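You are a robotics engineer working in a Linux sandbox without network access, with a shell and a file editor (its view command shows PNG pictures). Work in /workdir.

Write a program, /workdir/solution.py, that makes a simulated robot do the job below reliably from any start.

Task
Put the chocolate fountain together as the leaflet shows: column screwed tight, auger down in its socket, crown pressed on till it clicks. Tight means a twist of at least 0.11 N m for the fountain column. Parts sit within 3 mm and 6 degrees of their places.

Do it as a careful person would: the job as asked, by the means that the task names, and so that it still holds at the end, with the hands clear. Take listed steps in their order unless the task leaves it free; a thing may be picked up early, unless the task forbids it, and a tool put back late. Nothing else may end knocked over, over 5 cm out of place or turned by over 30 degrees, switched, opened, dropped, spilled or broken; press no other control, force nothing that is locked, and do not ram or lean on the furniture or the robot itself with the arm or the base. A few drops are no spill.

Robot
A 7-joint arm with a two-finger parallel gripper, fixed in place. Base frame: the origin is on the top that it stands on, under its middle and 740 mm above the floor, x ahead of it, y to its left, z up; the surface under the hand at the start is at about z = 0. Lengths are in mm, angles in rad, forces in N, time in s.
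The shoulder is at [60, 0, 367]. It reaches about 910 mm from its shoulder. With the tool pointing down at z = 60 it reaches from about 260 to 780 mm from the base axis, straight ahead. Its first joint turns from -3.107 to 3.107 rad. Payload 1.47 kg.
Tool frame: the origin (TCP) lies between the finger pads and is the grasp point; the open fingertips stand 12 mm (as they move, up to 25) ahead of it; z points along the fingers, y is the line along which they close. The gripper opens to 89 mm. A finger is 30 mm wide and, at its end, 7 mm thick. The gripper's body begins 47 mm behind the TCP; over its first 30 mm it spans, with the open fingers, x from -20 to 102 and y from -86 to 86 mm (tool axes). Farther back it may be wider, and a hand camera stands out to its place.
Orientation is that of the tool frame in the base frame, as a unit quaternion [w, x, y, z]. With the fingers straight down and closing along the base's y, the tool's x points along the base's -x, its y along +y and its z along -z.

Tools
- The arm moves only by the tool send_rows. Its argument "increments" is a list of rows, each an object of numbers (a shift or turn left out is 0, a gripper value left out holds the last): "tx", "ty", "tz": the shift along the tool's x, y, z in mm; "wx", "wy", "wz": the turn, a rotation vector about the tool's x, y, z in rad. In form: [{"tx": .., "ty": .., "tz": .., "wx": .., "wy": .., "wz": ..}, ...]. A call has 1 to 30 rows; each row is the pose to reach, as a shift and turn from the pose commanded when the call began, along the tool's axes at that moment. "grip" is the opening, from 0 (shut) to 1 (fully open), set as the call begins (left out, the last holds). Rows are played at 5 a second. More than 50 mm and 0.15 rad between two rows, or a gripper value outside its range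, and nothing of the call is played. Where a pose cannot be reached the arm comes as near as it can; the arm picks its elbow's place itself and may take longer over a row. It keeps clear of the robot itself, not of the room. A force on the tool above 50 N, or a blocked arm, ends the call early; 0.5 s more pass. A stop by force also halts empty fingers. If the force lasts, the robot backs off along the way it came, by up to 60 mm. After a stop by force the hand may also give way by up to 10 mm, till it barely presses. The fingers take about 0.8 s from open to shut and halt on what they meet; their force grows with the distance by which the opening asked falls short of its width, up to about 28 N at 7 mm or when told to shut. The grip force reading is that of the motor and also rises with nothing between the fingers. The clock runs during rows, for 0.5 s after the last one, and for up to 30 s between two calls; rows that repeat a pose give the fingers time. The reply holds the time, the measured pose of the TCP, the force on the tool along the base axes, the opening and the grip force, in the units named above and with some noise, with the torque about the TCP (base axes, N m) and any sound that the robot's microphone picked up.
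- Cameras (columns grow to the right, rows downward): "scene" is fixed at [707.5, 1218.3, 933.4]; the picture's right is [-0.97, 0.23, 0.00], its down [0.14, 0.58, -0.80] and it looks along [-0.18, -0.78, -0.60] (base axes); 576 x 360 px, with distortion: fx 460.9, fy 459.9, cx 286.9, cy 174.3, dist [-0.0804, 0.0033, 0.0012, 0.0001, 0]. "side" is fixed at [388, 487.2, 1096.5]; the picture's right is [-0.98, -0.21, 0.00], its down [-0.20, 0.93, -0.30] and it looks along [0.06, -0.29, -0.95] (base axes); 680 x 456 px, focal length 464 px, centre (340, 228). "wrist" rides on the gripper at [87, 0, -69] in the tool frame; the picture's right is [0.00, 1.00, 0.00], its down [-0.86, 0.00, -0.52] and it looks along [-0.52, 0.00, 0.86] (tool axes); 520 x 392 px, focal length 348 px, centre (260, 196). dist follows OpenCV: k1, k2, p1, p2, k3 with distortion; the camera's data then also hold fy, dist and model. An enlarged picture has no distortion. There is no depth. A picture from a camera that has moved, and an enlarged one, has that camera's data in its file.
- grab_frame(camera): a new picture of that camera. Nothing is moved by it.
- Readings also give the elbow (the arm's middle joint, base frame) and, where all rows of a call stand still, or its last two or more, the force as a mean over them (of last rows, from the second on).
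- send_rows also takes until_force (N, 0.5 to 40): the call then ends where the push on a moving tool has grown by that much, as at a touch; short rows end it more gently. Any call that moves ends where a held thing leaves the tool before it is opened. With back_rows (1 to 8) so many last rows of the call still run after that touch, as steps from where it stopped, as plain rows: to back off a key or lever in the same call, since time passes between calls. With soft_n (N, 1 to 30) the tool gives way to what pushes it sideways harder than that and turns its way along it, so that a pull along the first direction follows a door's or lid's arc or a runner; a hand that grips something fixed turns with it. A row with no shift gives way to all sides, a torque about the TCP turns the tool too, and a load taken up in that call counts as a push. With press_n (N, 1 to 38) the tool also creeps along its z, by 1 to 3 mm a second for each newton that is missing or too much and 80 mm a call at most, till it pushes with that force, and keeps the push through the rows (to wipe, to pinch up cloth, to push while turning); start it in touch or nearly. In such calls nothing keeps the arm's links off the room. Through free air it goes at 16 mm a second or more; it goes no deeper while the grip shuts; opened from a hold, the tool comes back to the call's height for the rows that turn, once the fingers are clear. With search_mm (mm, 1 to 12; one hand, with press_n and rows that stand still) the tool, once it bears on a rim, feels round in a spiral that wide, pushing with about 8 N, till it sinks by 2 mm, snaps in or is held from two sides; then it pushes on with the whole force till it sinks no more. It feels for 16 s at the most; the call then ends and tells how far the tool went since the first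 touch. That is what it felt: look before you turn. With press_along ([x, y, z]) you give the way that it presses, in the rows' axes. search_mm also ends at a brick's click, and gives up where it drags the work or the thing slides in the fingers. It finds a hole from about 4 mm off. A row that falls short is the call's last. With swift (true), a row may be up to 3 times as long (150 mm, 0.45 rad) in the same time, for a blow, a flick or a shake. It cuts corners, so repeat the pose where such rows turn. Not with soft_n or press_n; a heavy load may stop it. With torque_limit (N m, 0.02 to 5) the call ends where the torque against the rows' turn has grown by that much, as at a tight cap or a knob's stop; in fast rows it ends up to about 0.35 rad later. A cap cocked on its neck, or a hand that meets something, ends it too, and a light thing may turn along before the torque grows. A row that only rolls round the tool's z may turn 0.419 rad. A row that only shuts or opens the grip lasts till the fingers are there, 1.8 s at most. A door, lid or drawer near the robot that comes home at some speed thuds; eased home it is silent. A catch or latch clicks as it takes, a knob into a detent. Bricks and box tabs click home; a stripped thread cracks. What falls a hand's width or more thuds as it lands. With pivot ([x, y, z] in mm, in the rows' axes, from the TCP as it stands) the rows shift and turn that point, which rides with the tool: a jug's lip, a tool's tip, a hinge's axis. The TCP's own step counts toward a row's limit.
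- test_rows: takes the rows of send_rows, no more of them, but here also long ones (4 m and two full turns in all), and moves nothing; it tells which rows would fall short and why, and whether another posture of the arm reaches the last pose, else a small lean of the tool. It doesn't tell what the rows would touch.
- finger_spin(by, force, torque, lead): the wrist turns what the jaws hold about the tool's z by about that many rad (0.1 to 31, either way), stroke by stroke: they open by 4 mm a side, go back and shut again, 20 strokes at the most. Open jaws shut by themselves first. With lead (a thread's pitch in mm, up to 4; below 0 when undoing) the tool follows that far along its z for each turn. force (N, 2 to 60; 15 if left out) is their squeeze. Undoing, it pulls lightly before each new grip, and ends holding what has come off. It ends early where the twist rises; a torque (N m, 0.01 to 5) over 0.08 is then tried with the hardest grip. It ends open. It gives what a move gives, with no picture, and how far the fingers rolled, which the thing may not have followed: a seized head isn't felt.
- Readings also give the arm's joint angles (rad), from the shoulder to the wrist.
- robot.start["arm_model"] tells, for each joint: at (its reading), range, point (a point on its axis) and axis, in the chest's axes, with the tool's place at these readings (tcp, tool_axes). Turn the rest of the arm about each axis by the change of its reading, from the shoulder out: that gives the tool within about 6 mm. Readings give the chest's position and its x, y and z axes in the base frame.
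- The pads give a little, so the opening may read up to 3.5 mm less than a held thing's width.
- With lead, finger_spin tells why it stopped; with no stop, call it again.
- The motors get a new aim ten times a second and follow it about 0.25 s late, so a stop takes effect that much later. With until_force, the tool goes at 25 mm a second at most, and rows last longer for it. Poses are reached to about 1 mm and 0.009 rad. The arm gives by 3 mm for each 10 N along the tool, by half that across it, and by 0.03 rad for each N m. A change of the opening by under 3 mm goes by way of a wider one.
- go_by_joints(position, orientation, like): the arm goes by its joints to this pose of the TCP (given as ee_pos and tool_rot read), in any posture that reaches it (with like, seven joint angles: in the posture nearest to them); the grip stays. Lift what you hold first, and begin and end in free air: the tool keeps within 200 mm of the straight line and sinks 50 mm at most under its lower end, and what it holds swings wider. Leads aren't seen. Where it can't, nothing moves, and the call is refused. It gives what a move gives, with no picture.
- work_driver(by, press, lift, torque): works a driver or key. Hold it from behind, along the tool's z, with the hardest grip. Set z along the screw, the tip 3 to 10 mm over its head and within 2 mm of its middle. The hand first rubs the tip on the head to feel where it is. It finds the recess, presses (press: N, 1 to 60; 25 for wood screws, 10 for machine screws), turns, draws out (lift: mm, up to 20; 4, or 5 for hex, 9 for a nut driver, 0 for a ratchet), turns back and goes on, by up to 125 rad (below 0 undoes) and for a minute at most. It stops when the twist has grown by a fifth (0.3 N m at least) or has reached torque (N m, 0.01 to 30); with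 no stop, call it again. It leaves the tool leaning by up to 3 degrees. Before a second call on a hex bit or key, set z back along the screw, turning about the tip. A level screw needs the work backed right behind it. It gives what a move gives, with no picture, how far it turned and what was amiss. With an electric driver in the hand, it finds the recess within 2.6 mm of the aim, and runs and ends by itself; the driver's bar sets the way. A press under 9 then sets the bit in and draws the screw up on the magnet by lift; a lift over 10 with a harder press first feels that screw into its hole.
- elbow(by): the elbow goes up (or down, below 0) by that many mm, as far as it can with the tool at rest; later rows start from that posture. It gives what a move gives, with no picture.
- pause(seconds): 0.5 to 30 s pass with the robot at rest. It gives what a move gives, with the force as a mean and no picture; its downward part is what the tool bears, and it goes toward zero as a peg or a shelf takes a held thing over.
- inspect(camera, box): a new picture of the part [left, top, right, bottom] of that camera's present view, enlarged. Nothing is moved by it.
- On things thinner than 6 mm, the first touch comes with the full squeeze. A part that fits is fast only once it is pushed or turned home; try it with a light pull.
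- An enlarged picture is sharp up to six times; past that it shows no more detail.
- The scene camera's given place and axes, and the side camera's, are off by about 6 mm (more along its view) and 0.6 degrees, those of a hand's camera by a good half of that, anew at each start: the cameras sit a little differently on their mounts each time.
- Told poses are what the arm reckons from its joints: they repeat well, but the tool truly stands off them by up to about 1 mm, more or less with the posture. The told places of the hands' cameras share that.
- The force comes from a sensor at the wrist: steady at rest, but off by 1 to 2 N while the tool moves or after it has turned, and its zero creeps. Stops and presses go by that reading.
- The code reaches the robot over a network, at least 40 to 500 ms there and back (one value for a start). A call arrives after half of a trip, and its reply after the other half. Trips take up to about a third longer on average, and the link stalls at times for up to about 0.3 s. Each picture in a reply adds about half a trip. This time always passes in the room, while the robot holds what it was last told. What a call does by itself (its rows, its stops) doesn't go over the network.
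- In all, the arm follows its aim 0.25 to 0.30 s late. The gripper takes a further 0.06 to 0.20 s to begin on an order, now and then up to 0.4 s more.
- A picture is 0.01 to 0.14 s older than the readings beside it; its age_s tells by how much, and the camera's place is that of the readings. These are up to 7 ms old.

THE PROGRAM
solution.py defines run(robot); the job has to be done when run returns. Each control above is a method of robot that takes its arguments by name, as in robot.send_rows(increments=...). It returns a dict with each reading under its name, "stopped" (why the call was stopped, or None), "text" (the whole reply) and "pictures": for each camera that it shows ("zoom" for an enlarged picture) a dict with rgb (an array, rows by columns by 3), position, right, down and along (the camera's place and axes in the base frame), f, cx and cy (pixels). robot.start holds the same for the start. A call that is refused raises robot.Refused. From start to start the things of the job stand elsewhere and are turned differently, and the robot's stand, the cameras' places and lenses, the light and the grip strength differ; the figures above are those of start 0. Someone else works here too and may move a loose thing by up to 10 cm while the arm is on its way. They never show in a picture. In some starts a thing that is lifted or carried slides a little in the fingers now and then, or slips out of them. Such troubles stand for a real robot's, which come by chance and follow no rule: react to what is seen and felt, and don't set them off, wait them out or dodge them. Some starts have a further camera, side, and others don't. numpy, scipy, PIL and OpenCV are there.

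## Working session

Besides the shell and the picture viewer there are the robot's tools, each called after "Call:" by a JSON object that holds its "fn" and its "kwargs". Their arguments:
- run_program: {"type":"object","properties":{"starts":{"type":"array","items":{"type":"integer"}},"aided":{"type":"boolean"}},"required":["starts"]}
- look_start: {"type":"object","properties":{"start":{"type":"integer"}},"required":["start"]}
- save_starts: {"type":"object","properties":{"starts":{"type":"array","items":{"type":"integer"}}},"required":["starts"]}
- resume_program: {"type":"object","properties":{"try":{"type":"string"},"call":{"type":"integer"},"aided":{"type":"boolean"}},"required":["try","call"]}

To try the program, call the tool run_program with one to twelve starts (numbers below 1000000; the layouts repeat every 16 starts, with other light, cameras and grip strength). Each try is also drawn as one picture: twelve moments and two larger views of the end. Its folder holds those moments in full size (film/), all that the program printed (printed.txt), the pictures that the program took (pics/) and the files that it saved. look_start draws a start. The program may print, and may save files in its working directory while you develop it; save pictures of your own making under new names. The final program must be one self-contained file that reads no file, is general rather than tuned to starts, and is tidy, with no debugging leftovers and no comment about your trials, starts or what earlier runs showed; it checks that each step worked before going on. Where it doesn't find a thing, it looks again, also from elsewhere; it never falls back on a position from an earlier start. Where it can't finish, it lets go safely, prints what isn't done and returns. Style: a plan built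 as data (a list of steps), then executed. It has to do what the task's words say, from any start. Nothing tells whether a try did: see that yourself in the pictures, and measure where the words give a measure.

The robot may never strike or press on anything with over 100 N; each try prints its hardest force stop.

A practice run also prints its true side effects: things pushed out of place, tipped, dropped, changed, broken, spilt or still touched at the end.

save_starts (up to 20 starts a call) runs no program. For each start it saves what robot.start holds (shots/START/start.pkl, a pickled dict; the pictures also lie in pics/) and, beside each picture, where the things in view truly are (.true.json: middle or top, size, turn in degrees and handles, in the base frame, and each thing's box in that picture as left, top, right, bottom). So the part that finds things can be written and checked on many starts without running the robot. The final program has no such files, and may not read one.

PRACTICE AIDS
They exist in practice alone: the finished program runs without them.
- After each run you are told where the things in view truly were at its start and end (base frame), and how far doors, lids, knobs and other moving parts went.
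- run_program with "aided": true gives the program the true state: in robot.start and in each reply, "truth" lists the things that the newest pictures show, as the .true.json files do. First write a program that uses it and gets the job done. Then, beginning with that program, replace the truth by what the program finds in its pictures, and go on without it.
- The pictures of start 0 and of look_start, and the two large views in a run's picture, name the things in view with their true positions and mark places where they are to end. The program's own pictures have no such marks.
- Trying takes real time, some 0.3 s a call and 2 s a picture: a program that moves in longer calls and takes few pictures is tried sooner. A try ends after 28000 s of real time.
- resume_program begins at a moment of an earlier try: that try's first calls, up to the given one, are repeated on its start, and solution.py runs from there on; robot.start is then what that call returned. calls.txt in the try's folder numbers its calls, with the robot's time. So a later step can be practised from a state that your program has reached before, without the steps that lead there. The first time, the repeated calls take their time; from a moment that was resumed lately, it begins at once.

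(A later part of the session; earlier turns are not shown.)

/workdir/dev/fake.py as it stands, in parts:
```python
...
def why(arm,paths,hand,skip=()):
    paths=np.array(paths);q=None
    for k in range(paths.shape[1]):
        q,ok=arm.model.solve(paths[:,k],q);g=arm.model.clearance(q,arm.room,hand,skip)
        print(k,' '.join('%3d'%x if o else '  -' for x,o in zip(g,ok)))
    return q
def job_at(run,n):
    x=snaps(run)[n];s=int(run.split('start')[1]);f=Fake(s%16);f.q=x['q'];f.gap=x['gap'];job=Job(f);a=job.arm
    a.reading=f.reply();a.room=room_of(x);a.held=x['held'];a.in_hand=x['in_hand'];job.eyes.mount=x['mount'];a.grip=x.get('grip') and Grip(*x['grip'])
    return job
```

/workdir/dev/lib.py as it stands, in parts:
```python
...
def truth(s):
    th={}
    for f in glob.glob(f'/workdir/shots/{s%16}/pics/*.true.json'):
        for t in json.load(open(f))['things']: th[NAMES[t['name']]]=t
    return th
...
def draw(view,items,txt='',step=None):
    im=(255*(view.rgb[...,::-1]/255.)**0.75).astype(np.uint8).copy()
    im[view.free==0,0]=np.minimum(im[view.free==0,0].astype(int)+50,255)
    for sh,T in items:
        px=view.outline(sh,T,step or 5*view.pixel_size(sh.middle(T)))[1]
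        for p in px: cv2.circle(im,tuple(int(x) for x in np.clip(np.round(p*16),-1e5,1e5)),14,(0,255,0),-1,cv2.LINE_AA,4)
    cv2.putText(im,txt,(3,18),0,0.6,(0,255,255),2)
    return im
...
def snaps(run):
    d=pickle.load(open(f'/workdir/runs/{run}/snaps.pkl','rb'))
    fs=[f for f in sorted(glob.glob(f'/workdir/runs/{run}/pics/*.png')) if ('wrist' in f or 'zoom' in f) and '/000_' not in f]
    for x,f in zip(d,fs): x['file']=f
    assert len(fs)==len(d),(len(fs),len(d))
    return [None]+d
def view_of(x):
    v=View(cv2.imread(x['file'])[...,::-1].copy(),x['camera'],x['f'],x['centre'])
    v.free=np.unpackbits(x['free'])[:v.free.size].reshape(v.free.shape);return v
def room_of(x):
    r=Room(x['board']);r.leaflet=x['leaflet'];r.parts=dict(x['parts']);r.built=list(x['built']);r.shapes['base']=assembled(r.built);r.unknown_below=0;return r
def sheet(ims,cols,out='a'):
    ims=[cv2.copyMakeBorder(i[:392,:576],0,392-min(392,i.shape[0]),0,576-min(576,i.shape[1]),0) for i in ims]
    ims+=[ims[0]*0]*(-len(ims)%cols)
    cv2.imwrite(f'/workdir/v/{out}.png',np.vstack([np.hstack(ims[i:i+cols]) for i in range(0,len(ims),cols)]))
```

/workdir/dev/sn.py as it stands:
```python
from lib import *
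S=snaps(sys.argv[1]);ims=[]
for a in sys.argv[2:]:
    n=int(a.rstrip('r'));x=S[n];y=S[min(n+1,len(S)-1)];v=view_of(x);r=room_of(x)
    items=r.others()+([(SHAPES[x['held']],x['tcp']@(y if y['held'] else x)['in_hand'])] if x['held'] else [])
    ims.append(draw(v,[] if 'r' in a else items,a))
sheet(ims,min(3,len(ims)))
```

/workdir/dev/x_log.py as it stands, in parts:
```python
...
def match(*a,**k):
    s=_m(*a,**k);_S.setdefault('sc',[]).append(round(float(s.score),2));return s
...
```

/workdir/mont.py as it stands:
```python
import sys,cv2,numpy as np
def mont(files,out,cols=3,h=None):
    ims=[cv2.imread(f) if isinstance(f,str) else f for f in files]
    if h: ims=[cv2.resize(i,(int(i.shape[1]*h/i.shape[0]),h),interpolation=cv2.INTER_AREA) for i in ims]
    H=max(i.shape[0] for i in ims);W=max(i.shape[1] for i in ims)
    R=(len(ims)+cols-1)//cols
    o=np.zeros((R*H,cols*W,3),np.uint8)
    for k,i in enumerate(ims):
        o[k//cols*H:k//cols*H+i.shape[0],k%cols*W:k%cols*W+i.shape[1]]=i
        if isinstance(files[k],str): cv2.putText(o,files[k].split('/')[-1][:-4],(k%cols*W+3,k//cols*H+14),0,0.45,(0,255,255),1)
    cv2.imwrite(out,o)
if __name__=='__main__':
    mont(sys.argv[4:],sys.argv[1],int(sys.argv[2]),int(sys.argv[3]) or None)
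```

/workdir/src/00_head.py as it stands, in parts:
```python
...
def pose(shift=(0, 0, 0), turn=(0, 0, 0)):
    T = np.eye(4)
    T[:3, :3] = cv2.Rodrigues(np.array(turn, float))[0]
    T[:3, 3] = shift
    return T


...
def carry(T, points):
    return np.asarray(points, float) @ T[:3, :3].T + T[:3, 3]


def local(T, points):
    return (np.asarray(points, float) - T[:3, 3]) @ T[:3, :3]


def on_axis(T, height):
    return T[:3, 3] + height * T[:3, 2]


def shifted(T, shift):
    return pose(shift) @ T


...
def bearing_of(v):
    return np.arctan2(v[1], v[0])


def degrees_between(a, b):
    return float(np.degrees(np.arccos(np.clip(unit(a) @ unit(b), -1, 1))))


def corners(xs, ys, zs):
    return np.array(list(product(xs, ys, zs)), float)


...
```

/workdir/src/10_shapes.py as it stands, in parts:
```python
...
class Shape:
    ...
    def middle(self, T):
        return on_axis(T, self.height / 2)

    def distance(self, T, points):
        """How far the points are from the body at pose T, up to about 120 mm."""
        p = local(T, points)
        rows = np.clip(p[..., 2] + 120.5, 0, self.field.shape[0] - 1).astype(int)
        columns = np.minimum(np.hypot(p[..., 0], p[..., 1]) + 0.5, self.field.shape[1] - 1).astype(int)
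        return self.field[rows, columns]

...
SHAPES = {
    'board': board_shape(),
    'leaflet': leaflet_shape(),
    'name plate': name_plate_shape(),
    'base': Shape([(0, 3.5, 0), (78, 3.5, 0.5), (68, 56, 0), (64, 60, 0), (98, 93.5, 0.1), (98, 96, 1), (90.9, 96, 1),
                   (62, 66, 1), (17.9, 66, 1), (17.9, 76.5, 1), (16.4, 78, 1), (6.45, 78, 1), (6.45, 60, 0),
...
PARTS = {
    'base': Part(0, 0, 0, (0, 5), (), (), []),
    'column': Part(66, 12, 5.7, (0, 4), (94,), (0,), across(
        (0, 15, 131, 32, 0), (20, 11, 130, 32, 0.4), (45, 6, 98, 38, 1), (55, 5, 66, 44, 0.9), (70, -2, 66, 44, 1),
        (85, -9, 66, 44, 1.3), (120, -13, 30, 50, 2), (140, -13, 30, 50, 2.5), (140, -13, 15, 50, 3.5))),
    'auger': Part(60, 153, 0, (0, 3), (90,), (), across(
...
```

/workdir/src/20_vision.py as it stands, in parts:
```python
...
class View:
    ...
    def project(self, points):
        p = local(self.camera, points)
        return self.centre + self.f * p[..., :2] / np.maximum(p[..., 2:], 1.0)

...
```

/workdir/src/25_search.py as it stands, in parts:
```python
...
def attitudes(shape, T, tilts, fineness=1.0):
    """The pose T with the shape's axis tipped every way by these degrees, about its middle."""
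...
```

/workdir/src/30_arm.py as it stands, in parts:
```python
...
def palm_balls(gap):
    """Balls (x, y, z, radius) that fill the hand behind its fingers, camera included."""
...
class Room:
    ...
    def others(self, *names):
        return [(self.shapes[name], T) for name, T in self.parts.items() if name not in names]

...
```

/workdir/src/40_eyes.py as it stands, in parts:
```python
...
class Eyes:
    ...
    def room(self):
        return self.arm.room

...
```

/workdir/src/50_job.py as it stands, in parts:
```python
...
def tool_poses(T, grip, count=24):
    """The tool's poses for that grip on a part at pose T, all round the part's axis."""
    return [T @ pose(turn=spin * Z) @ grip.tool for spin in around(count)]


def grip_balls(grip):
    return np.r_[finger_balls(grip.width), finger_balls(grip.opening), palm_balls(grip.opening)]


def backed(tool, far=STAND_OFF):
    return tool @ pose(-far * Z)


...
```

```bash
cd /workdir && cat runs/026_start103/log.txt | cut -c1-170 | head -18; echo; grep -v "joints off" runs/026_start108/log.txt | cut -c1-190 | head -52
```

```text
   0.0 == find the parts call 0
  14.0   joints off [0.08, -0.0, -0.08, -0.0, -0.0, -0.0, 0.01]
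  18.6   joints off [0.07, -0.01, -0.06, 0.01, -0.03, -0.01, 0.02]
  22.3   joints off [0.1, -0.01, -0.08, 0.01, -0.02, -0.02, 0.04]
  28.2  search base (0, 5) 6 [(0.48, array([ 395., -286.,   55.])), (0.48, array([ 395., -286.,   55.]))] 4s
  38.1  spot#7 base 0.78 [ 395.7 -286.8   56.3] ax[-0.2  0.2] t0.3 yaw-0 d [ 0.6 -0.5  0.9]
  54.3   joints off [0.09, 0.0, -0.09, -0.0, -0.0, 0.0, 0.0]
  56.0   joints off [0.33, -0.0, -0.33, 0.0, 0.0, -0.0, 0.0]
  67.0  calib [0.76, 0.86, 0.75, 0.82, 0.78, 0.82] [ 1.7 -1.9 -2.1] [ 394.6 -283.7   10.4] ax[0. 0.] t0.0 yaw-0
  72.8  search large tier (0,) 6 [(0.65, array([ 726., -331.,   27.])), (0.25, array([ 479., -138.,   21.]))] 3s
  72.8  search medium tier (0,) 6 [(0.7, array([ 105., -458.,   23.])), (0.25, array([ 482., -143.,   20.]))] 2s
  72.8  search small tier (0,) 6 [(0.75, array([306., -59.,  13.])), (0.2, array([ 485., -133.,   10.]))] 2s
  72.8  search crown (0,) 6 [(0.65, array([ 484., -143.,   15.])), (0.14, array([-139., -647.,   15.]))] 2s
  72.8  search guide (0,) 6 [(0.51, array([  56., -298.,   24.])), (0.16, array([ 488., -622.,   16.]))] 3s
  72.8  search column (0, 4) 6 [(0.23, array([325., -76.,  84.])), (0.23, array([ 522., -673.,   84.]))] 2s
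  72.8  search column (94,) 6 [(0.51, array([ 519., -544.,   34.])), (0.35, array([ 458., -599.,   21.]))] 11s
  72.8 == set the column on the base call 47
 105.1  spot#15 column 0.28 [ 525.7 -542.8   34.1] ax[ 0.6 54.1] t109.4 yaw1 d [7.2 1.2 0.2]

   0.0 == find the parts call 0
  26.0  search base (0, 5) 6 [(0.33, array([ 357., -184.,   52.])), (0.1, array([ 337., -159.,   52.]))] 3s
  35.6  spot#7 base 0.73 [ 359.5 -189.5   55.3] ax[-0.   4.9] t4.9 yaw-0 d [ 2.4 -5.8  3.7]
  63.3  calib [0.76, 0.77, 0.81, 0.81, 0.8, 0.79] [4.7 3.6 1.5] [ 362.  -190.6    6.5] ax[-0.1  5. ] t5.0 yaw-0
  67.9  search large tier (0,) 6 [(0.64, array([ 719., -288.,   27.])), (0.34, array([ 723., -287.,   27.]))] 3s
  67.9  search medium tier (0,) 6 [(0.6, array([  74., -380.,   23.])), (0.21, array([ 475., -418.,   25.]))] 3s
  67.9  search small tier (0,) 6 [(0.67, array([ 192., -241.,   22.])), (0.22, array([ 473., -419.,   30.]))] 2s
  67.9  search crown (0,) 6 [(0.67, array([ 478., -423.,   24.])), (0.34, array([ 567., -379.,   22.]))] 2s
  67.9  search guide (0,) 6 [(0.39, array([174., -83.,  13.])), (0.16, array([ 455., -212.,   23.]))] 3s
  67.9  search column (0, 4) 6 [(0.59, array([ 509., -232.,   92.])), (0.59, array([ 509., -232.,   92.]))] 2s
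  67.9 == set the column on the base call 47
  89.8  spot#15 column 0.73 [ 509.  -231.3   91.6] ax[-0.2 -0.2] t0.2 yaw0 d [-0.2  0.3 -0.7]
  93.4  spot#16 column 0.77 [ 508.9 -231.5   92.5] ax[-0.2  0. ] t0.2 yaw0 d [-0.1 -0.2  1. ]
 103.2  spot#17 column 0.71 [ 508.5 -231.4   92.6] ax[-0.2  0. ] t0.2 yaw0 d [-0.4  0.1  0. ]
 111.1  picked column True lean -0 gap 30.7
 112.3  hand#18 True 0.67 d [ 0.2  0.1 -0.1] [-0.1 -0.3 -0. ] y-0.6 gap 30.7
 118.5  fount#19 True 0.57 d [ 0.  -0.   0.1]
 119.9  hand#20 True 0.63 d [ 0.2 -0.  -0. ] [0.  0.1 0. ] y-0.6 gap 30.7
 126.5  fount#21 True 0.63 d [ 0.2 -0.2  0.1]
 128.0  hand#22 True 0.64 d [-0. -0.  0.] [0. 0. 0.] y-0.7 gap 30.7
 136.1   call 87 send_rows stopped in row 7: TOUCH None [] [361.2, -170.7, 235.0] F [0.3, -0.5, -2.6] M [0.06, 0.02, -0.02] gap 30.7 
 136.1  lower ('column', 0) True 7.0
 148.1  misfit#24 column [6.  0.2] [0.73, 0.72] [ 362.1 -190.2    6.8] ax[-0.1  5. ] t5.0 yaw-173
 148.1 == screw the column tight call 95
 151.7  spot#25 column 0.79 [ 361.6 -176.8  161.5] ax[-0.   5.1] t5.1 yaw-173 d [-0.2 -0.2 -0.1]
 224.0   call 107 finger_spin the twist at the wrist rose to the torque asked for None [] [363.4, -169.0, 229.6] F [0.1, -0.2, -0.1] M [0.03, 0.04, -0.03] gap 48.7 12.497
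 236.1  misfit#27 column [0.2 0. ] [0.75, 0.72] [ 363.6 -187.3    6.6] ax[-0.1  5.1] t5.1 yaw-173
 236.1 == lower the auger into its socket call 115
 240.6  spot#28 auger 0.55 [ 565.5 -381.2  109.8] ax[0.1 0.4] t0.4 yaw-178 d [-0.2 -0.7 -0.3]
 243.7  spot#29 auger 0.60 [ 565.6 -380.8  110.3] ax[0.1 0.3] t0.3 yaw180 d [0.1 0.4 0.6]
 251.6  spot#30 auger 0.55 [ 565.1 -381.   110.1] ax[-0.   0.2] t0.2 yaw-180 d [-0.6 -0.2 -0.3]
 259.3  picked auger True lean 20 gap 12.0
 260.5  hand#31 True 0.57 d [ 0.2 -0.2 -0. ] [0.  0.1 0.1] y0.2 gap 12.0
 267.4  fount#32 True 0.75 d [0.1 0.1 0. ]
 268.9  hand#33 True 0.54 d [ 0.1 -0.3 -0.3] [ 0.2 -0.1  0.1] y-0.2 gap 12.0
 275.5  fount#34 True 0.71 d [-0.3 -0.4  0. ]
 277.0  hand#35 True 0.53 d [0.2 0.1 0. ] [-0.1  0.1  0.1] y-0.1 gap 12.0
 307.0   call 156 send_rows stopped in row 26: TOUCH None [] [366.8, -165.6, 266.6] F [-0.4, 0.2, 0.6] M [0.07, 0.05, 0.0] gap 12.0 
 307.0  lower ('auger', 0) True 0.5
 318.7  misfit#37 auger [2.9 0.3] [0.73, 0.57] [ 364.1 -187.5    6.5] ax[-0.2  5.1] t5.1 yaw-173
 321.8  spot#38 auger 0.15 [ 373.6 -167.7  166.6] ax[-0.2  7.8] t7.8 yaw123 d [10.6  6.1  0.1]
 327.3  search auger (0, 3) 1 [(0.21, array([ 450., -183.,  110.])), (0.19, array([ 414., -105.,  100.]))] 2s
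 334.7  spot#40 auger 0.10 [ 456.5 -181.9  110.3] ax[-7.   9.4] t11.8 yaw-15 d [6.5 0.9 0. ]
 334.7  search auger (90,) 1 [(0.12, array([ 213., -263.,   20.])), (0.08, array([ 108., -286.,   22.]))] 12s
 370.7  search auger (0, 3) 6 [(0.25, array([  93., -150.,  112.])), (0.19, array([ 267., -674.,  100.]))] 6s
 381.5  spot#47 auger 0.11 [  80.6 -142.2  111.7] ax[-2.7 -2. ] t3.3 yaw-164 d [-12.5   7.6   0.1]
 381.5  search auger (90,) 6 [(0.14, array([ 598., -364.,   25.])), (0.1, array([683.,  -1.,   7.]))] 74s
 433.7  search auger (0, 3) 6 [(0.22, array([-134., -157.,  104.])), (0.19, array([-120., -674.,  103.]))] 7s
 449.5  spot#54 auger 0.04 [-162.5 -154.   103.5] ax[-14.8   1.3] t15.0 yaw-121 d [-28.    3.4  -0. ]
 449.5  search auger (90,) 6 [(0.16, array([ -62., -144.,    7.])), (0.07, array([  29., -671.,    9.]))] 93s
 506.8  search auger (0, 3) 6 [(0.23, array([  93., -149.,  110.])), (0.15, array([ 273., -696.,   99.]))] 7s
 518.2  spot#61 auger 0.11 [  81.5 -140.9  110.4] ax[-2.9 -2.8] t4.0 yaw-149 d [-11.7   8.6   0. ]
```

```bash
cd /workdir && grep -v "joints off" runs/026_start106/log.txt | cut -c1-190 | awk '/== lower the auger/,/== put on the large/; /== put on the medium/,/== put on the small/; /== put on the auger guide/,/Traceback/'
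```

```text
 264.9 == lower the auger into its socket call 110
 269.7  spot#28 auger 0.68 [738.6 201.6 110. ] ax[-0.3 -0.6] t0.7 yaw-134 d [ 0.2 -0.   0.1]
 274.5  spot#29 auger 0.49 [739.8 201.9 109.3] ax[-0.6 -0.1] t0.6 yaw-140 d [ 1.3  0.3 -0.7]
 283.7  spot#30 auger 0.53 [738.3 201.6 108.7] ax[-0.   0.2] t0.2 yaw-143 d [-1.5 -0.3 -0.6]
 293.5  picked auger True lean -20 gap 12.2
 294.9  hand#31 True 0.32 d [ 0.5 -0.1 -0.4] [ 0.1 -0.   0.1] y-0.5 gap 12.2
 303.0  fount#32 True 0.62 d [ 0.8 -0.5  0. ]
 305.1  hand#33 True 0.29 d [ 0.3  0.1 -0.3] [-0.  -0.  -0.1] y-0.4 gap 12.2
 313.4  fount#34 True 0.59 d [ 0.4 -0.   0. ]
 315.4  hand#35 True 0.45 d [-0.2  0.3  0.3] [-0.1  0.  -0. ] y-0.0 gap 12.2
 348.2   call 151 send_rows stopped in row 27: TOUCH None [] [548.6, 154.1, 269.9] F [0.0, 0.2, 0.4] M [-0.03, 0.04, -0.01] gap 12.2 
 348.2  lower ('auger', 0) True -0.0
 362.4  misfit#37 auger [0.1 0.2] [0.65, 0.56] [551.8 156.1   9.3] ax[-0.  -0.1] t0.1 yaw-135
 362.4 == put on the large tier call 159
 448.2 == put on the medium tier call 208
 454.4  spot#48 medium tier 0.64 [683.6   8.8  20.8] ax[ 5.  -5.2] t7.2 yaw-0 d [0.1 1.7 1.5]
 460.8  spot#49 medium tier 0.75 [683.8   8.   21.1] ax[ 4.9 -4.9] t7.0 yaw-0 d [ 0.1 -0.8  0.2]
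 468.7  spot#50 medium tier 0.68 [683.7   8.4  21.1] ax[ 4.9 -4.9] t6.9 yaw-0 d [-0.1  0.4  0.1]
 478.3  picked medium tier True lean -30 gap 45.4
 479.7  hand#51 True 0.73 d [ 0.1  0.  -0.3] [ 0.  -0.1  0. ] y-0.1 gap 45.4
 488.8  fount#52 True 0.61 d [ 0.2 -0.4 -0. ]
 490.8  hand#53 True 0.73 d [-0.1  0.   0.1] [-0.1  0.1 -0.1] y-0.1 gap 45.4
 502.6  fount#54 True 0.52 d [-0.2  0.3  0. ]
 504.6  hand#55 True 0.74 d [-0.  -0.   0.1] [0.1 0.1 0.1] y-0.1 gap 45.4
 516.2   call 247 send_rows stopped in row 15: TOUCH None [] [547.9, 154.9, 215.7] F [-0.2, 0.1, 0.6] M [-0.03, 0.03, 0.0] gap 45.4 
 516.2  lower ('medium tier', 0) False 14.8
 519.1  fount#56 True 0.46 d [0.2 0.  0. ]
 521.2  hand#57 True 0.69 d [-0.  -0.   0.1] [-0.1 -0.1 -0. ] y-0.1 gap 45.4
 528.5   call 256 send_rows stopped in row 9: TOUCH None [] [547.9, 154.2, 215.5] F [-0.2, 0.1, 0.8] M [-0.02, 0.0, -0.01] gap 45.4 
 533.9   call 257 send_rows stopped in row 3: it sank and bears again, or is held from two sides None [] [547.0, 154.4, 215.3] F [0.9, 1.4, 0.7] M [0.05, -0.02, 0.02] gap 45.4 
 533.9  lower ('medium tier', 3) False 14.4
 536.6  fount#58 True 0.52 d [-0.1 -0.1  0. ]
 538.7  hand#59 True 0.7 d [-0.  0.  0.] [-0. -0. -0.] y-0.1 gap 45.4
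 546.0   call 266 send_rows stopped in row 8: TOUCH None [] [547.8, 154.9, 215.5] F [-0.2, 0.2, 0.6] M [-0.02, -0.01, -0.01] gap 45.4 
 551.2   call 267 send_rows stopped in row 3: it sank and bears again, or is held from two sides None [] [546.9, 154.3, 215.7] F [1.8, 1.4, -0.1] M [0.02, -0.06, 0.01] gap 45.4 
 551.2  lower ('medium tier', 3) False 14.7
 553.9  fount#60 True 0.57 d [-0.2 -0.1  0. ]
 556.0  hand#61 True 0.7 d [-0.  0.  0.] [0. 0. 0.] y-0.1 gap 45.4
 563.1   call 276 send_rows stopped in row 8: TOUCH None [] [548.1, 154.7, 215.9] F [-0.1, 0.0, 0.3] M [-0.01, 0.04, 0.0] gap 45.4 
 568.8   call 277 send_rows stopped in row 3: it sank and bears again, or is held from two sides None [] [548.1, 154.9, 215.8] F [0.0, -0.3, 0.7] M [0.02, 0.01, 0.01] gap 45.4 
 568.8  lower ('medium tier', 5) False 14.7
 576.3  hand#62 True 0.73 d [ 0.1  0.1 -0.2] [-0.1  0.  -0. ] y-0.1 gap 45.4
 581.4  fount#63 True 0.64 d [ 0.4 -0.3  0. ]
 583.4  hand#64 True 0.73 d [-0. -0.  0.] [0. 0. 0.] y-0.1 gap 45.4
 594.1  fount#65 True 0.47 d [-0.   0.4  0. ]
 596.2  hand#66 True 0.74 d [-0.  -0.1  0.1] [0.1 0.  0.1] y-0.1 gap 45.4
 605.7   call 300 send_rows stopped in row 4: TOUCH None [] [548.0, 154.5, 232.1] F [0.3, -0.1, -0.7] M [0.02, 0.05, 0.01] gap 45.4 
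 605.7  lower ('medium tier', 0) False 31.1
 608.5  fount#67 True 0.55 d [-0.  -0.2  0. ]
 610.5  hand#68 True 0.74 d [-0. -0.  0.] [-0. -0. -0.] y-0.1 gap 45.4
 622.0   call 311 send_rows stopped in row 17: TOUCH None [] [547.6, 154.2, 215.6] F [-0.2, 0.2, 0.4] M [-0.01, -0.03, 0.0] gap 45.4 
 627.5   call 312 send_rows stopped in row 3: it sank and bears again, or is held from two sides None [] [546.8, 154.5, 215.5] F [0.3, -0.1, 0.8] M [0.01, -0.02, 0.0] gap 45.4 
 627.5  lower ('medium tier', 3) False 14.5
 630.3  fount#69 True 0.56 d [-0.2  0.2 -0. ]
 632.3  hand#70 True 0.7 d [-0.   0.   0.1] [-0.  -0.1 -0. ] y-0.1 gap 45.4
 639.3   call 321 send_rows stopped in row 8: TOUCH None [] [548.1, 154.8, 215.6] F [-0.6, -0.3, 0.4] M [0.03, -0.05, 0.01] gap 45.4 
 644.5   call 322 send_rows stopped in row 3: it sank and bears again, or is held from two sides None [] [546.8, 154.3, 215.6] F [1.2, 1.0, 0.3] M [0.04, -0.08, 0.0] gap 45.4 
 644.5  lower ('medium tier', 3) False 14.6
 647.1  fount#71 True 0.64 d [ 0.2 -0.   0. ]
 649.2  hand#72 True 0.7 d [-0.  0. -0.] [-0. -0. -0.] y-0.1 gap 45.4
 656.4   call 331 send_rows stopped in row 9: TOUCH None [] [547.7, 154.6, 215.4] F [-0.2, 0.0, 0.5] M [-0.01, 0.03, 0.0] gap 45.4 
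 666.8   call 332 send_rows stopped in row 3: it sank and bears again, or is held from two sides None [] [547.3, 154.3, 201.2] F [-0.6, 0.3, 0.6] M [0.0, -0.01, -0.01] gap 45.4 
 666.8  lower ('medium tier', 5) True 0.2
 682.9  misfit#74 medium tier [0.4 0.1] [0.55, 0.73] [551.8 156.1   9.6] ax[-0. -0.] t0.0 yaw-135
 682.9 == put on the small tier call 341
 850.0 == put on the auger guide call 444
 854.4  spot#97 guide 0.75 [479.  -97.1  23.8] ax[-0.1  0.1] t0.1 yaw92 d [0.8 0.5 0.5]
 858.8  spot#98 guide 0.80 [478.5 -96.2  24.8] ax[ 0.1 -0.2] t0.2 yaw92 d [-0.5  0.9  1. ]
 868.0  spot#99 guide 0.74 [478.4 -96.2  25. ] ax[-0.1 -0. ] t0.1 yaw92 d [-0.1  0.   0.3]
 877.3  picked guide True lean -0 gap 24.8
 878.7  hand#100 True 0.69 d [-0.2  0.3 -0.1] [-0.1 -0.4  0. ] y0.1 gap 24.8
 887.4  fount#101 True 0.59 d [ 0.1 -0.1 -0. ]
 889.6  hand#102 True 0.56 d [-0.3 -0.1  1.8] [-0.3  5.4 -0.9] y-0.0 gap 24.8
 898.0  fount#103 True 0.61 d [-0.  -0.1  0. ]
 900.0  hand#104 True 0.54 d [-2.2  0.3  1.7] [ 0.1 -3.5  0.6] y0.3 gap 24.8
 912.7   call 483 send_rows stopped in row 17: TOUCH None [] [549.6, 158.3, 290.4] F [-0.2, -0.6, 0.6] M [0.06, 0.02, 0.0] gap 24.8 
 912.7  lower ('guide', 0) True -2.8
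 926.1  misfit#106 guide [2.6 0.1] [0.53, 0.68] [550.3 156.5   9.5] ax[ 0.2 -0.1] t0.2 yaw-135
 930.7  spot#107 guide 0.66 [551.6 157.9 264.7] ax[-0.3  0.4] t0.5 yaw105 d [-0.3  2.2  0.4]
 937.6  misfit#109 guide [2.7 0.1] [0.54, 0.7] [550.5 156.7   9.5] ax[ 0.2 -0.2] t0.3 yaw-135
 942.4  spot#110 guide 0.68 [550.3 157.4 266.3] ax[ 0.2 -0.1] t0.2 yaw105 d [-1.3 -0.5  1.7]
 951.4  spot#111 guide 0.69 [550.1 157.5 267. ] ax[-0.  -0.2] t0.2 yaw105 d [-0.2  0.1  0.7]
 955.9  picked guide False lean -0 gap 24.8
 957.3  hand#112 True 0.51 d [3.1 0.3 0.5] [-0.1  8.5 -0.1] y0.2 gap 24.8
 972.7   call 516 send_rows stopped in row 9: TOUCH None [] [372.3, 311.2, 40.3] F [-0.2, -0.3, 0.2] M [0.02, -0.03, -0.01] gap 24.8 
 978.4 Traceback (most recent call last):
```

```bash
cd /workdir/dev && python sn.py 026_start106 56 56r 58r 100 102 104
```

```text
(no output)
```

View /workdir/v/a.png

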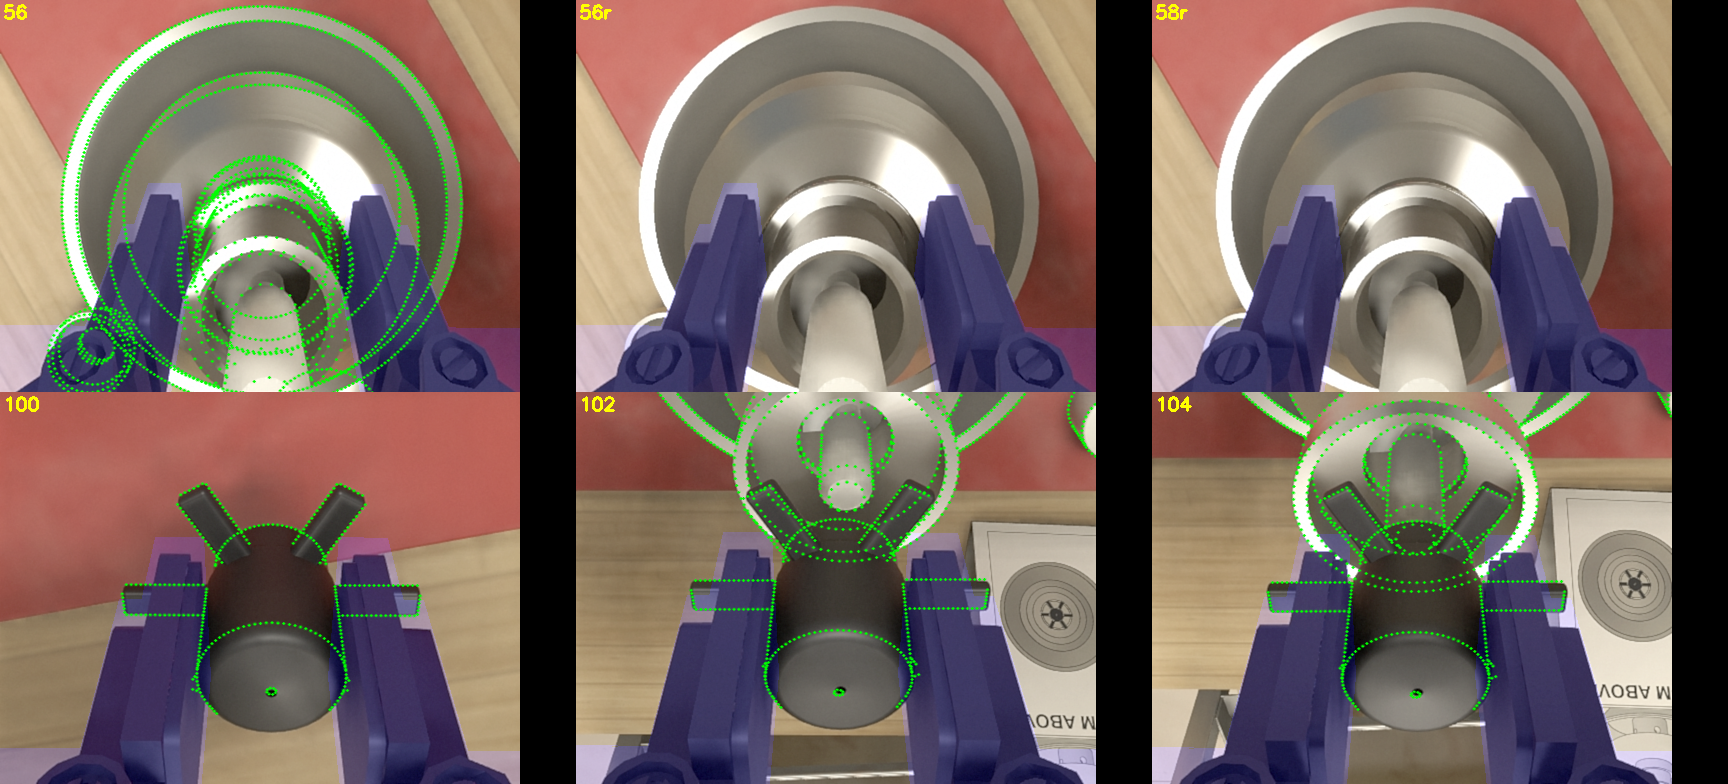

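```bash
cd /workdir/dev && cat > t15.py <<'E'
from lib import *
S=snaps('026_start106');x=S[58];r=room_of(x)
T=x['tcp'].copy();print(T[:3,3]);T[2,3]=215.5
print(local(T,on_axis(r.parts['base'],260)),local(T,on_axis(r.parts['base'],231)), r.parts['base'][:3,2]@T[:3,:3])
b=palm_balls(65);d=r.shapes['base'].distance(r.parts['base'],carry(T,b[:,:3]))-b[:,3];print(d.min(),b[d.argmin()])
E
python t15.py; python sn.py 026_start108 36 37 38; cp ../v/a.png ../v/b.png; python sn.py 026_start103 15r 16r 17
```

```text
[546.9 154.3 223. ]
[ 31.52   0.13 -44.2 ] [ 16.86   0.   -19.18] [ 0.51  0.   -0.86]
8.135944366455078 [ 10.   6. -60.  14.]
```

View /workdir/v/b.png

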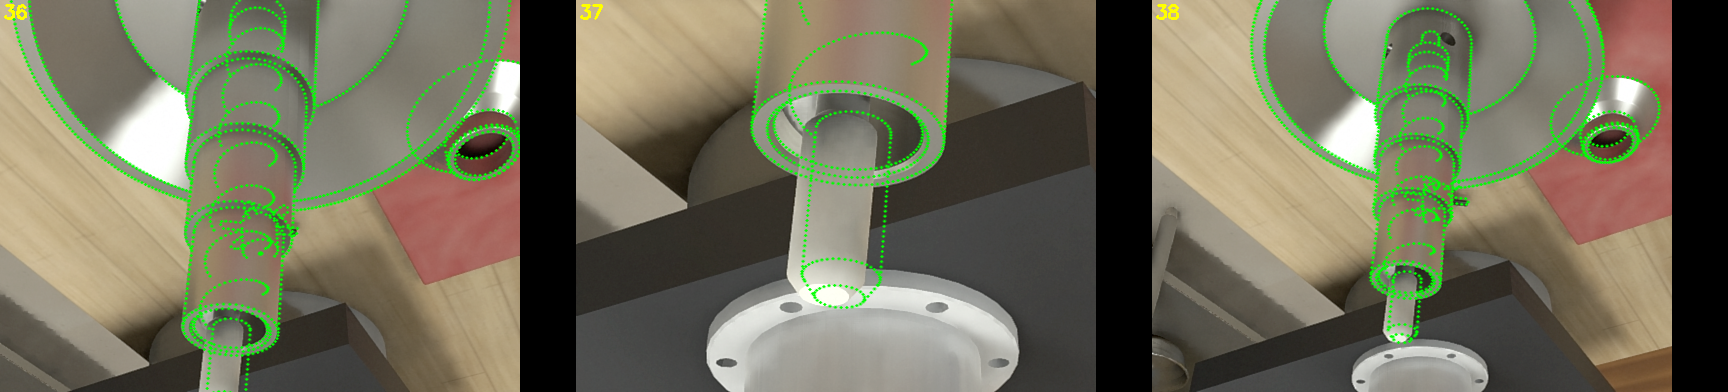

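View /workdir/v/a.png

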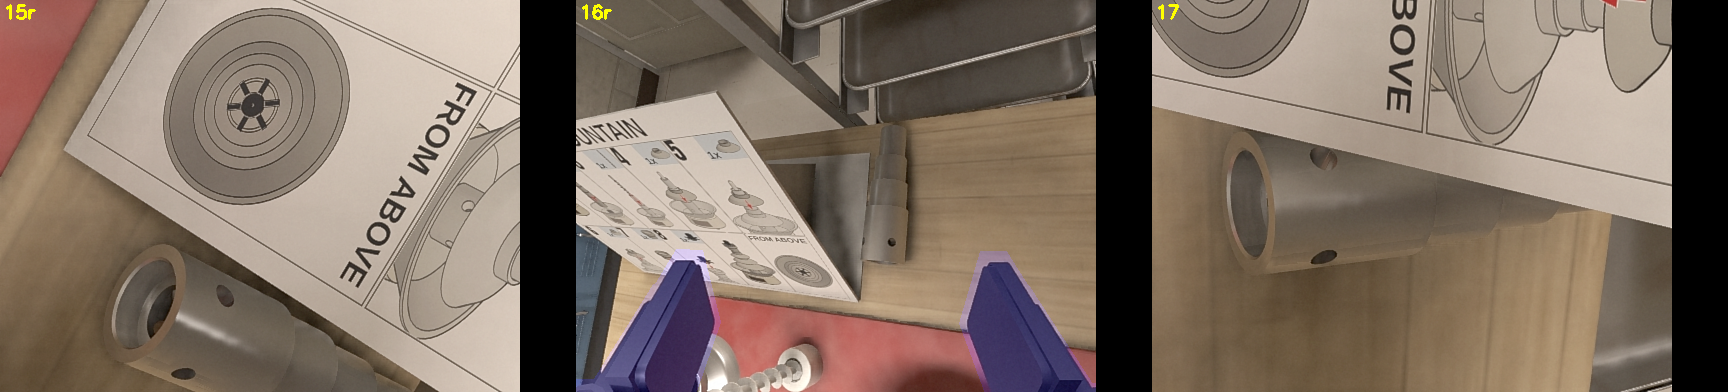

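```bash
cd /workdir/dev && sed -n 19,26p ../runs/026_start103/log.txt | cut -c1-170; cat > t15.py <<'E'
from fake import *
job=job_at('026_start103',-1);a=job.arm;room=a.room;T=room.parts['column']
print(local(room.leaflet,[on_axis(T,0),on_axis(T,165)]),local(room.board,[on_axis(T,0),on_axis(T,165)]))
for grip in PARTS['column'].grips[5:]:
    tools=tool_poses(T,grip);paths=[[backed(G),G,shifted(G,70*Z)] for G in tools if G[2,2]<-0.2]
    print(np.degrees(np.arctan2(grip.tool[0,2],-grip.tool[2,2])).round(),grip.tool[2,3].round())
    why(a,paths,grip_balls(grip),('column',))
E
python t15.py
```

```text
 110.1  search column (0, 4) 1 [(0.18, array([ 518., -495.,   82.])), (0.15, array([ 482., -495.,   84.]))] 1s
 110.1  search column (94,) 1 [(0.51, array([ 458., -597.,   23.])), (0.33, array([ 508., -550.,   23.]))] 1s
 116.7  spot#17 column 0.41 [ 458.3 -597.    23.5] ax[ -0.8 -57.1] t95.0 yaw-1 d [ 0.2 -0.3  0.5]
 116.7 !! pick there is no free way for the arm
 119.9  spot#18 column 0.41 [ 457.8 -597.    23.7] ax[ -0.8 -57.1] t95.0 yaw-1 d [-0.5 -0.1  0.2]
 119.9 !! pick there is no free way for the arm
 123.1  spot#19 column 0.41 [ 457.9 -597.    23.8] ax[ -0.8 -57.1] t94.9 yaw-1 d [0.1 0.1 0.1]
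 123.1 !! pick there is no free way for the arm
[[246.18  46.18  31.14]
 [246.83 210.55  16.8 ]] [[-64.23 206.28  31.  ]
 [-61.36 370.64  16.76]]
55.0 92.0
0   -   -   -   -   -   -   -   -   -
1   -   -   -   -   -   -   -   -   -
2   -   -   -   -   -   -   -   -   -
-55.0 92.0
0   -   -   -   -   -   -   -   -   -
1   -   -   -   -   -   -   -   -   -
2   -   -   -   -   -   -   -   -   -
70.0 88.0
0   -   -   -   -   -   -   -   -   -   -   -
1   -   -   -   -   -   -   -   -   -   -   -
2   -   -   -   -   -   -   -   -   -   -   -
-70.0 88.0
0   -   -   -   -   -   -   -   -   -   -   -
1   -   -   -   -   -   -   -   -   -   -   -
2   -   -   -   -   -   -   -   -   -   -   -
85.0 83.0
0   -   -   -   -   -   -   -  33  40  21 -14
1   -   -   -   -   -   -   -  -1  -7 -12 -32
2   -   -   -   -   -   - -22  -1   2   8  16
-85.0 83.0
0   -   -   -   -   -   -   -  27  30  21 -14
1   -   -   -   -   -   -   -  -1  -7 -12 -32
2   -   -   -   -   -   - -22  -1   2   8  16
120.0 32.0
0   -   -   - -28 -22  -7   6   5  -3  -1  -9
1   -   -   - -42 -34 -27 -21  -4  -4 -31 -28
2   -   - -22 -20 -18 -12  -9  -5   0   6  14
-120.0 32.0
0   -   -   - -28 -22  -7   6  25  40  23  -9
1   -   -   - -56 -34 -27 -21  -4  -4 -17 -28
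2   -   - -39 -29 -23 -12  -9  -5   0   6  14
140.0 22.0
0   - -25 -39 -36  -4   0  -2  -8 -25 -27 -49
1   - -47 -50 -33 -26 -18 -10 -26 -60 -29 -64
2   - -31 -45 -15 -14 -12  -9  -5   0 -35 -51
-140.0 22.0
0   - -25 -39 -36  -4   1   6  -4 -25 -27 -49
1   - -47 -50 -33 -26 -18 -10 -26 -60 -29 -64
2   - -31 -45 -15 -14 -12  -9  -5   0 -35 -51
140.0 7.0
0   - -30 -35 -27  -4 -10 -12 -12 -22 -28 -47
1 -37 -41 -50 -34 -17 -12  -9 -21 -60 -38 -62
2 -37 -41 -43 -14 -10  -7  -6  -2   2 -33 -53
-140.0 7.0
0   - -30 -35 -27   5   8   1  -8 -22 -28 -47
1 -37 -41 -50 -34 -17 -12  -9 -21 -60 -38 -62
2 -37 -41 -43 -14 -10  -7  -6  -2   2 -33 -53
```

```bash
cd /workdir/dev && cat > t15.py <<'E'
from fake import *
S=snaps('026_start103');x=S[16];v=view_of(x);L=x['leaflet']
im=cv2.resize(draw(v,[]),None,fx=3,fy=3,interpolation=cv2.INTER_CUBIC)
for p in corners((210,180,150,120),(0,50,100,150,195),(3,)):
    q=(v.project(carry(L,p))+0.5)*3;cv2.circle(im,tuple(int(a) for a in q),3,(0,255,0),-1)
cv2.imwrite('../v/a.png',im[200:950,400:1150])
E
python t15.py
```

```text
(no output)
```

View /workdir/v/a.png

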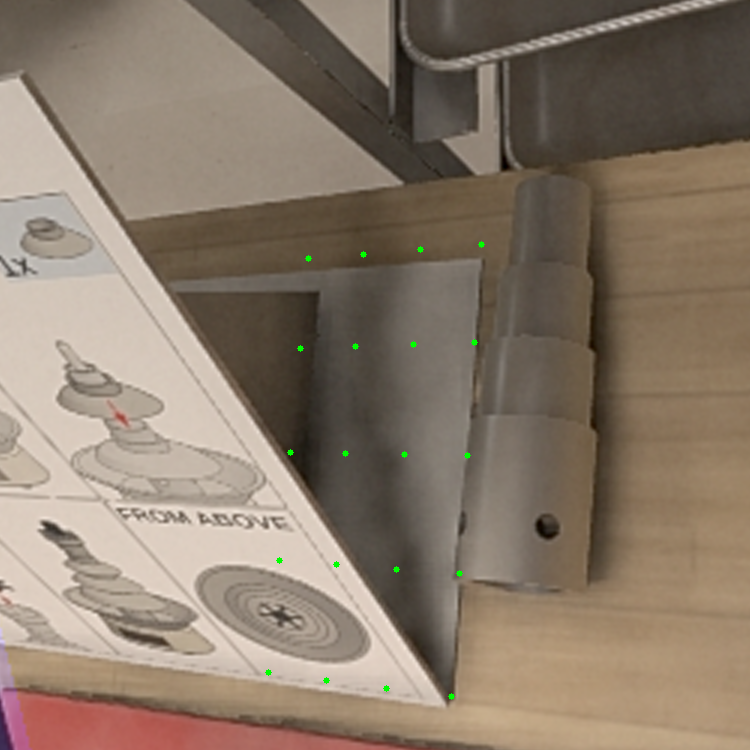

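```bash
cd /workdir/dev && cat > t16.py <<'E'
from lib import *
import re
ims=[]
for run in sorted(glob.glob('../runs/02[1-6]_*')):
    run=run.split('/')[-1]
    try: L=open(f'../runs/{run}/log.txt').read();S=snaps(run)
    except Exception as e: continue
    ns=[int(n) for n in re.findall(r'spot#(\d+) auger',L)][:3]
    t=truth(int(run.split('start')[1]))['auger'];sh=SHAPES['auger'];o=''
    for n in ns:
        x=S[n];v=view_of(x);r=room_of(x)
        s=match(v,sh,attitudes(sh,x['parts']['auger'],(0,)),8,r.others('auger'),keep=6,slack=(30,30,1,.5,.5,.5))
        e=(np.degrees(bearing_of(s.pose[:3,0]))-t['yaw']+180)%360-180
        o+=f' | {s.score:.2f} e{e:4.0f} z{sh.middle(s.pose)[2]:.1f} sl{degrees_between(v.eye-on_axis(s.pose,166),Z):.0f} az{(np.degrees(bearing_of(v.eye-s.pose[:3,3]))-t["yaw"])%360:4.0f}'
        if run in('026_start106','026_start98'): ims.append(draw(v,[],run[4:]+' %d'%n))
    print(run,o)
sheet(ims,3)
E
python t16.py
```

```text
021_start1  | 0.58 e   1 z110.3 sl54 az 269 | 0.59 e  30 z109.9 sl30 az 228 | 0.55 e  -0 z110.2 sl41 az 222
021_start14  | 0.58 e   0 z110.1 sl54 az 270 | 0.62 e  -1 z110.2 sl27 az 270 | 0.65 e   1 z110.1 sl39 az 269
021_start4  | 0.63 e   0 z109.7 sl54 az 240 | 0.64 e  -1 z110.3 sl27 az 236 | 0.59 e   0 z110.6 sl39 az 236
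021_start9  | 0.59 e   2 z110.1 sl54 az 270 | 0.61 e   4 z110.3 sl26 az 223 | 0.56 e  10 z110.1 sl39 az 221
025_start1  | 0.60 e   2 z110.4 sl54 az 269 | 0.62 e  15 z109.8 sl27 az 219 | 0.55 e  -3 z110.3 sl40 az 219
025_start14  | 0.59 e   0 z110.1 sl54 az 270 | 0.64 e  -0 z109.5 sl27 az 269 | 0.64 e   1 z109.6 sl39 az 267
025_start4  | 0.65 e   1 z109.7 sl54 az 240 | 0.62 e   1 z109.3 sl26 az 197 | 0.58 e   5 z109.8 sl40 az 197
025_start9  | 0.61 e   1 z110.1 sl54 az 270 | 0.62 e  -0 z109.7 sl26 az 232 | 0.56 e   0 z109.7 sl40 az 232
026_start103 
026_start106  | 0.68 e   1 z110.0 sl54 az  15 | 0.50 e  -3 z109.1 sl8 az 151 | 0.51 e -13 z109.0 sl22 az 154
026_start108  | 0.55 e   2 z109.8 sl54 az 240 | 0.60 e  -0 z110.3 sl46 az 226 | 0.53 e   0 z110.0 sl60 az 226
026_start98  | 0.54 e  21 z110.7 sl54 az 345 | 0.64 e   0 z110.5 sl45 az   5 | 0.53 e   1 z109.9 sl56 az   6
```

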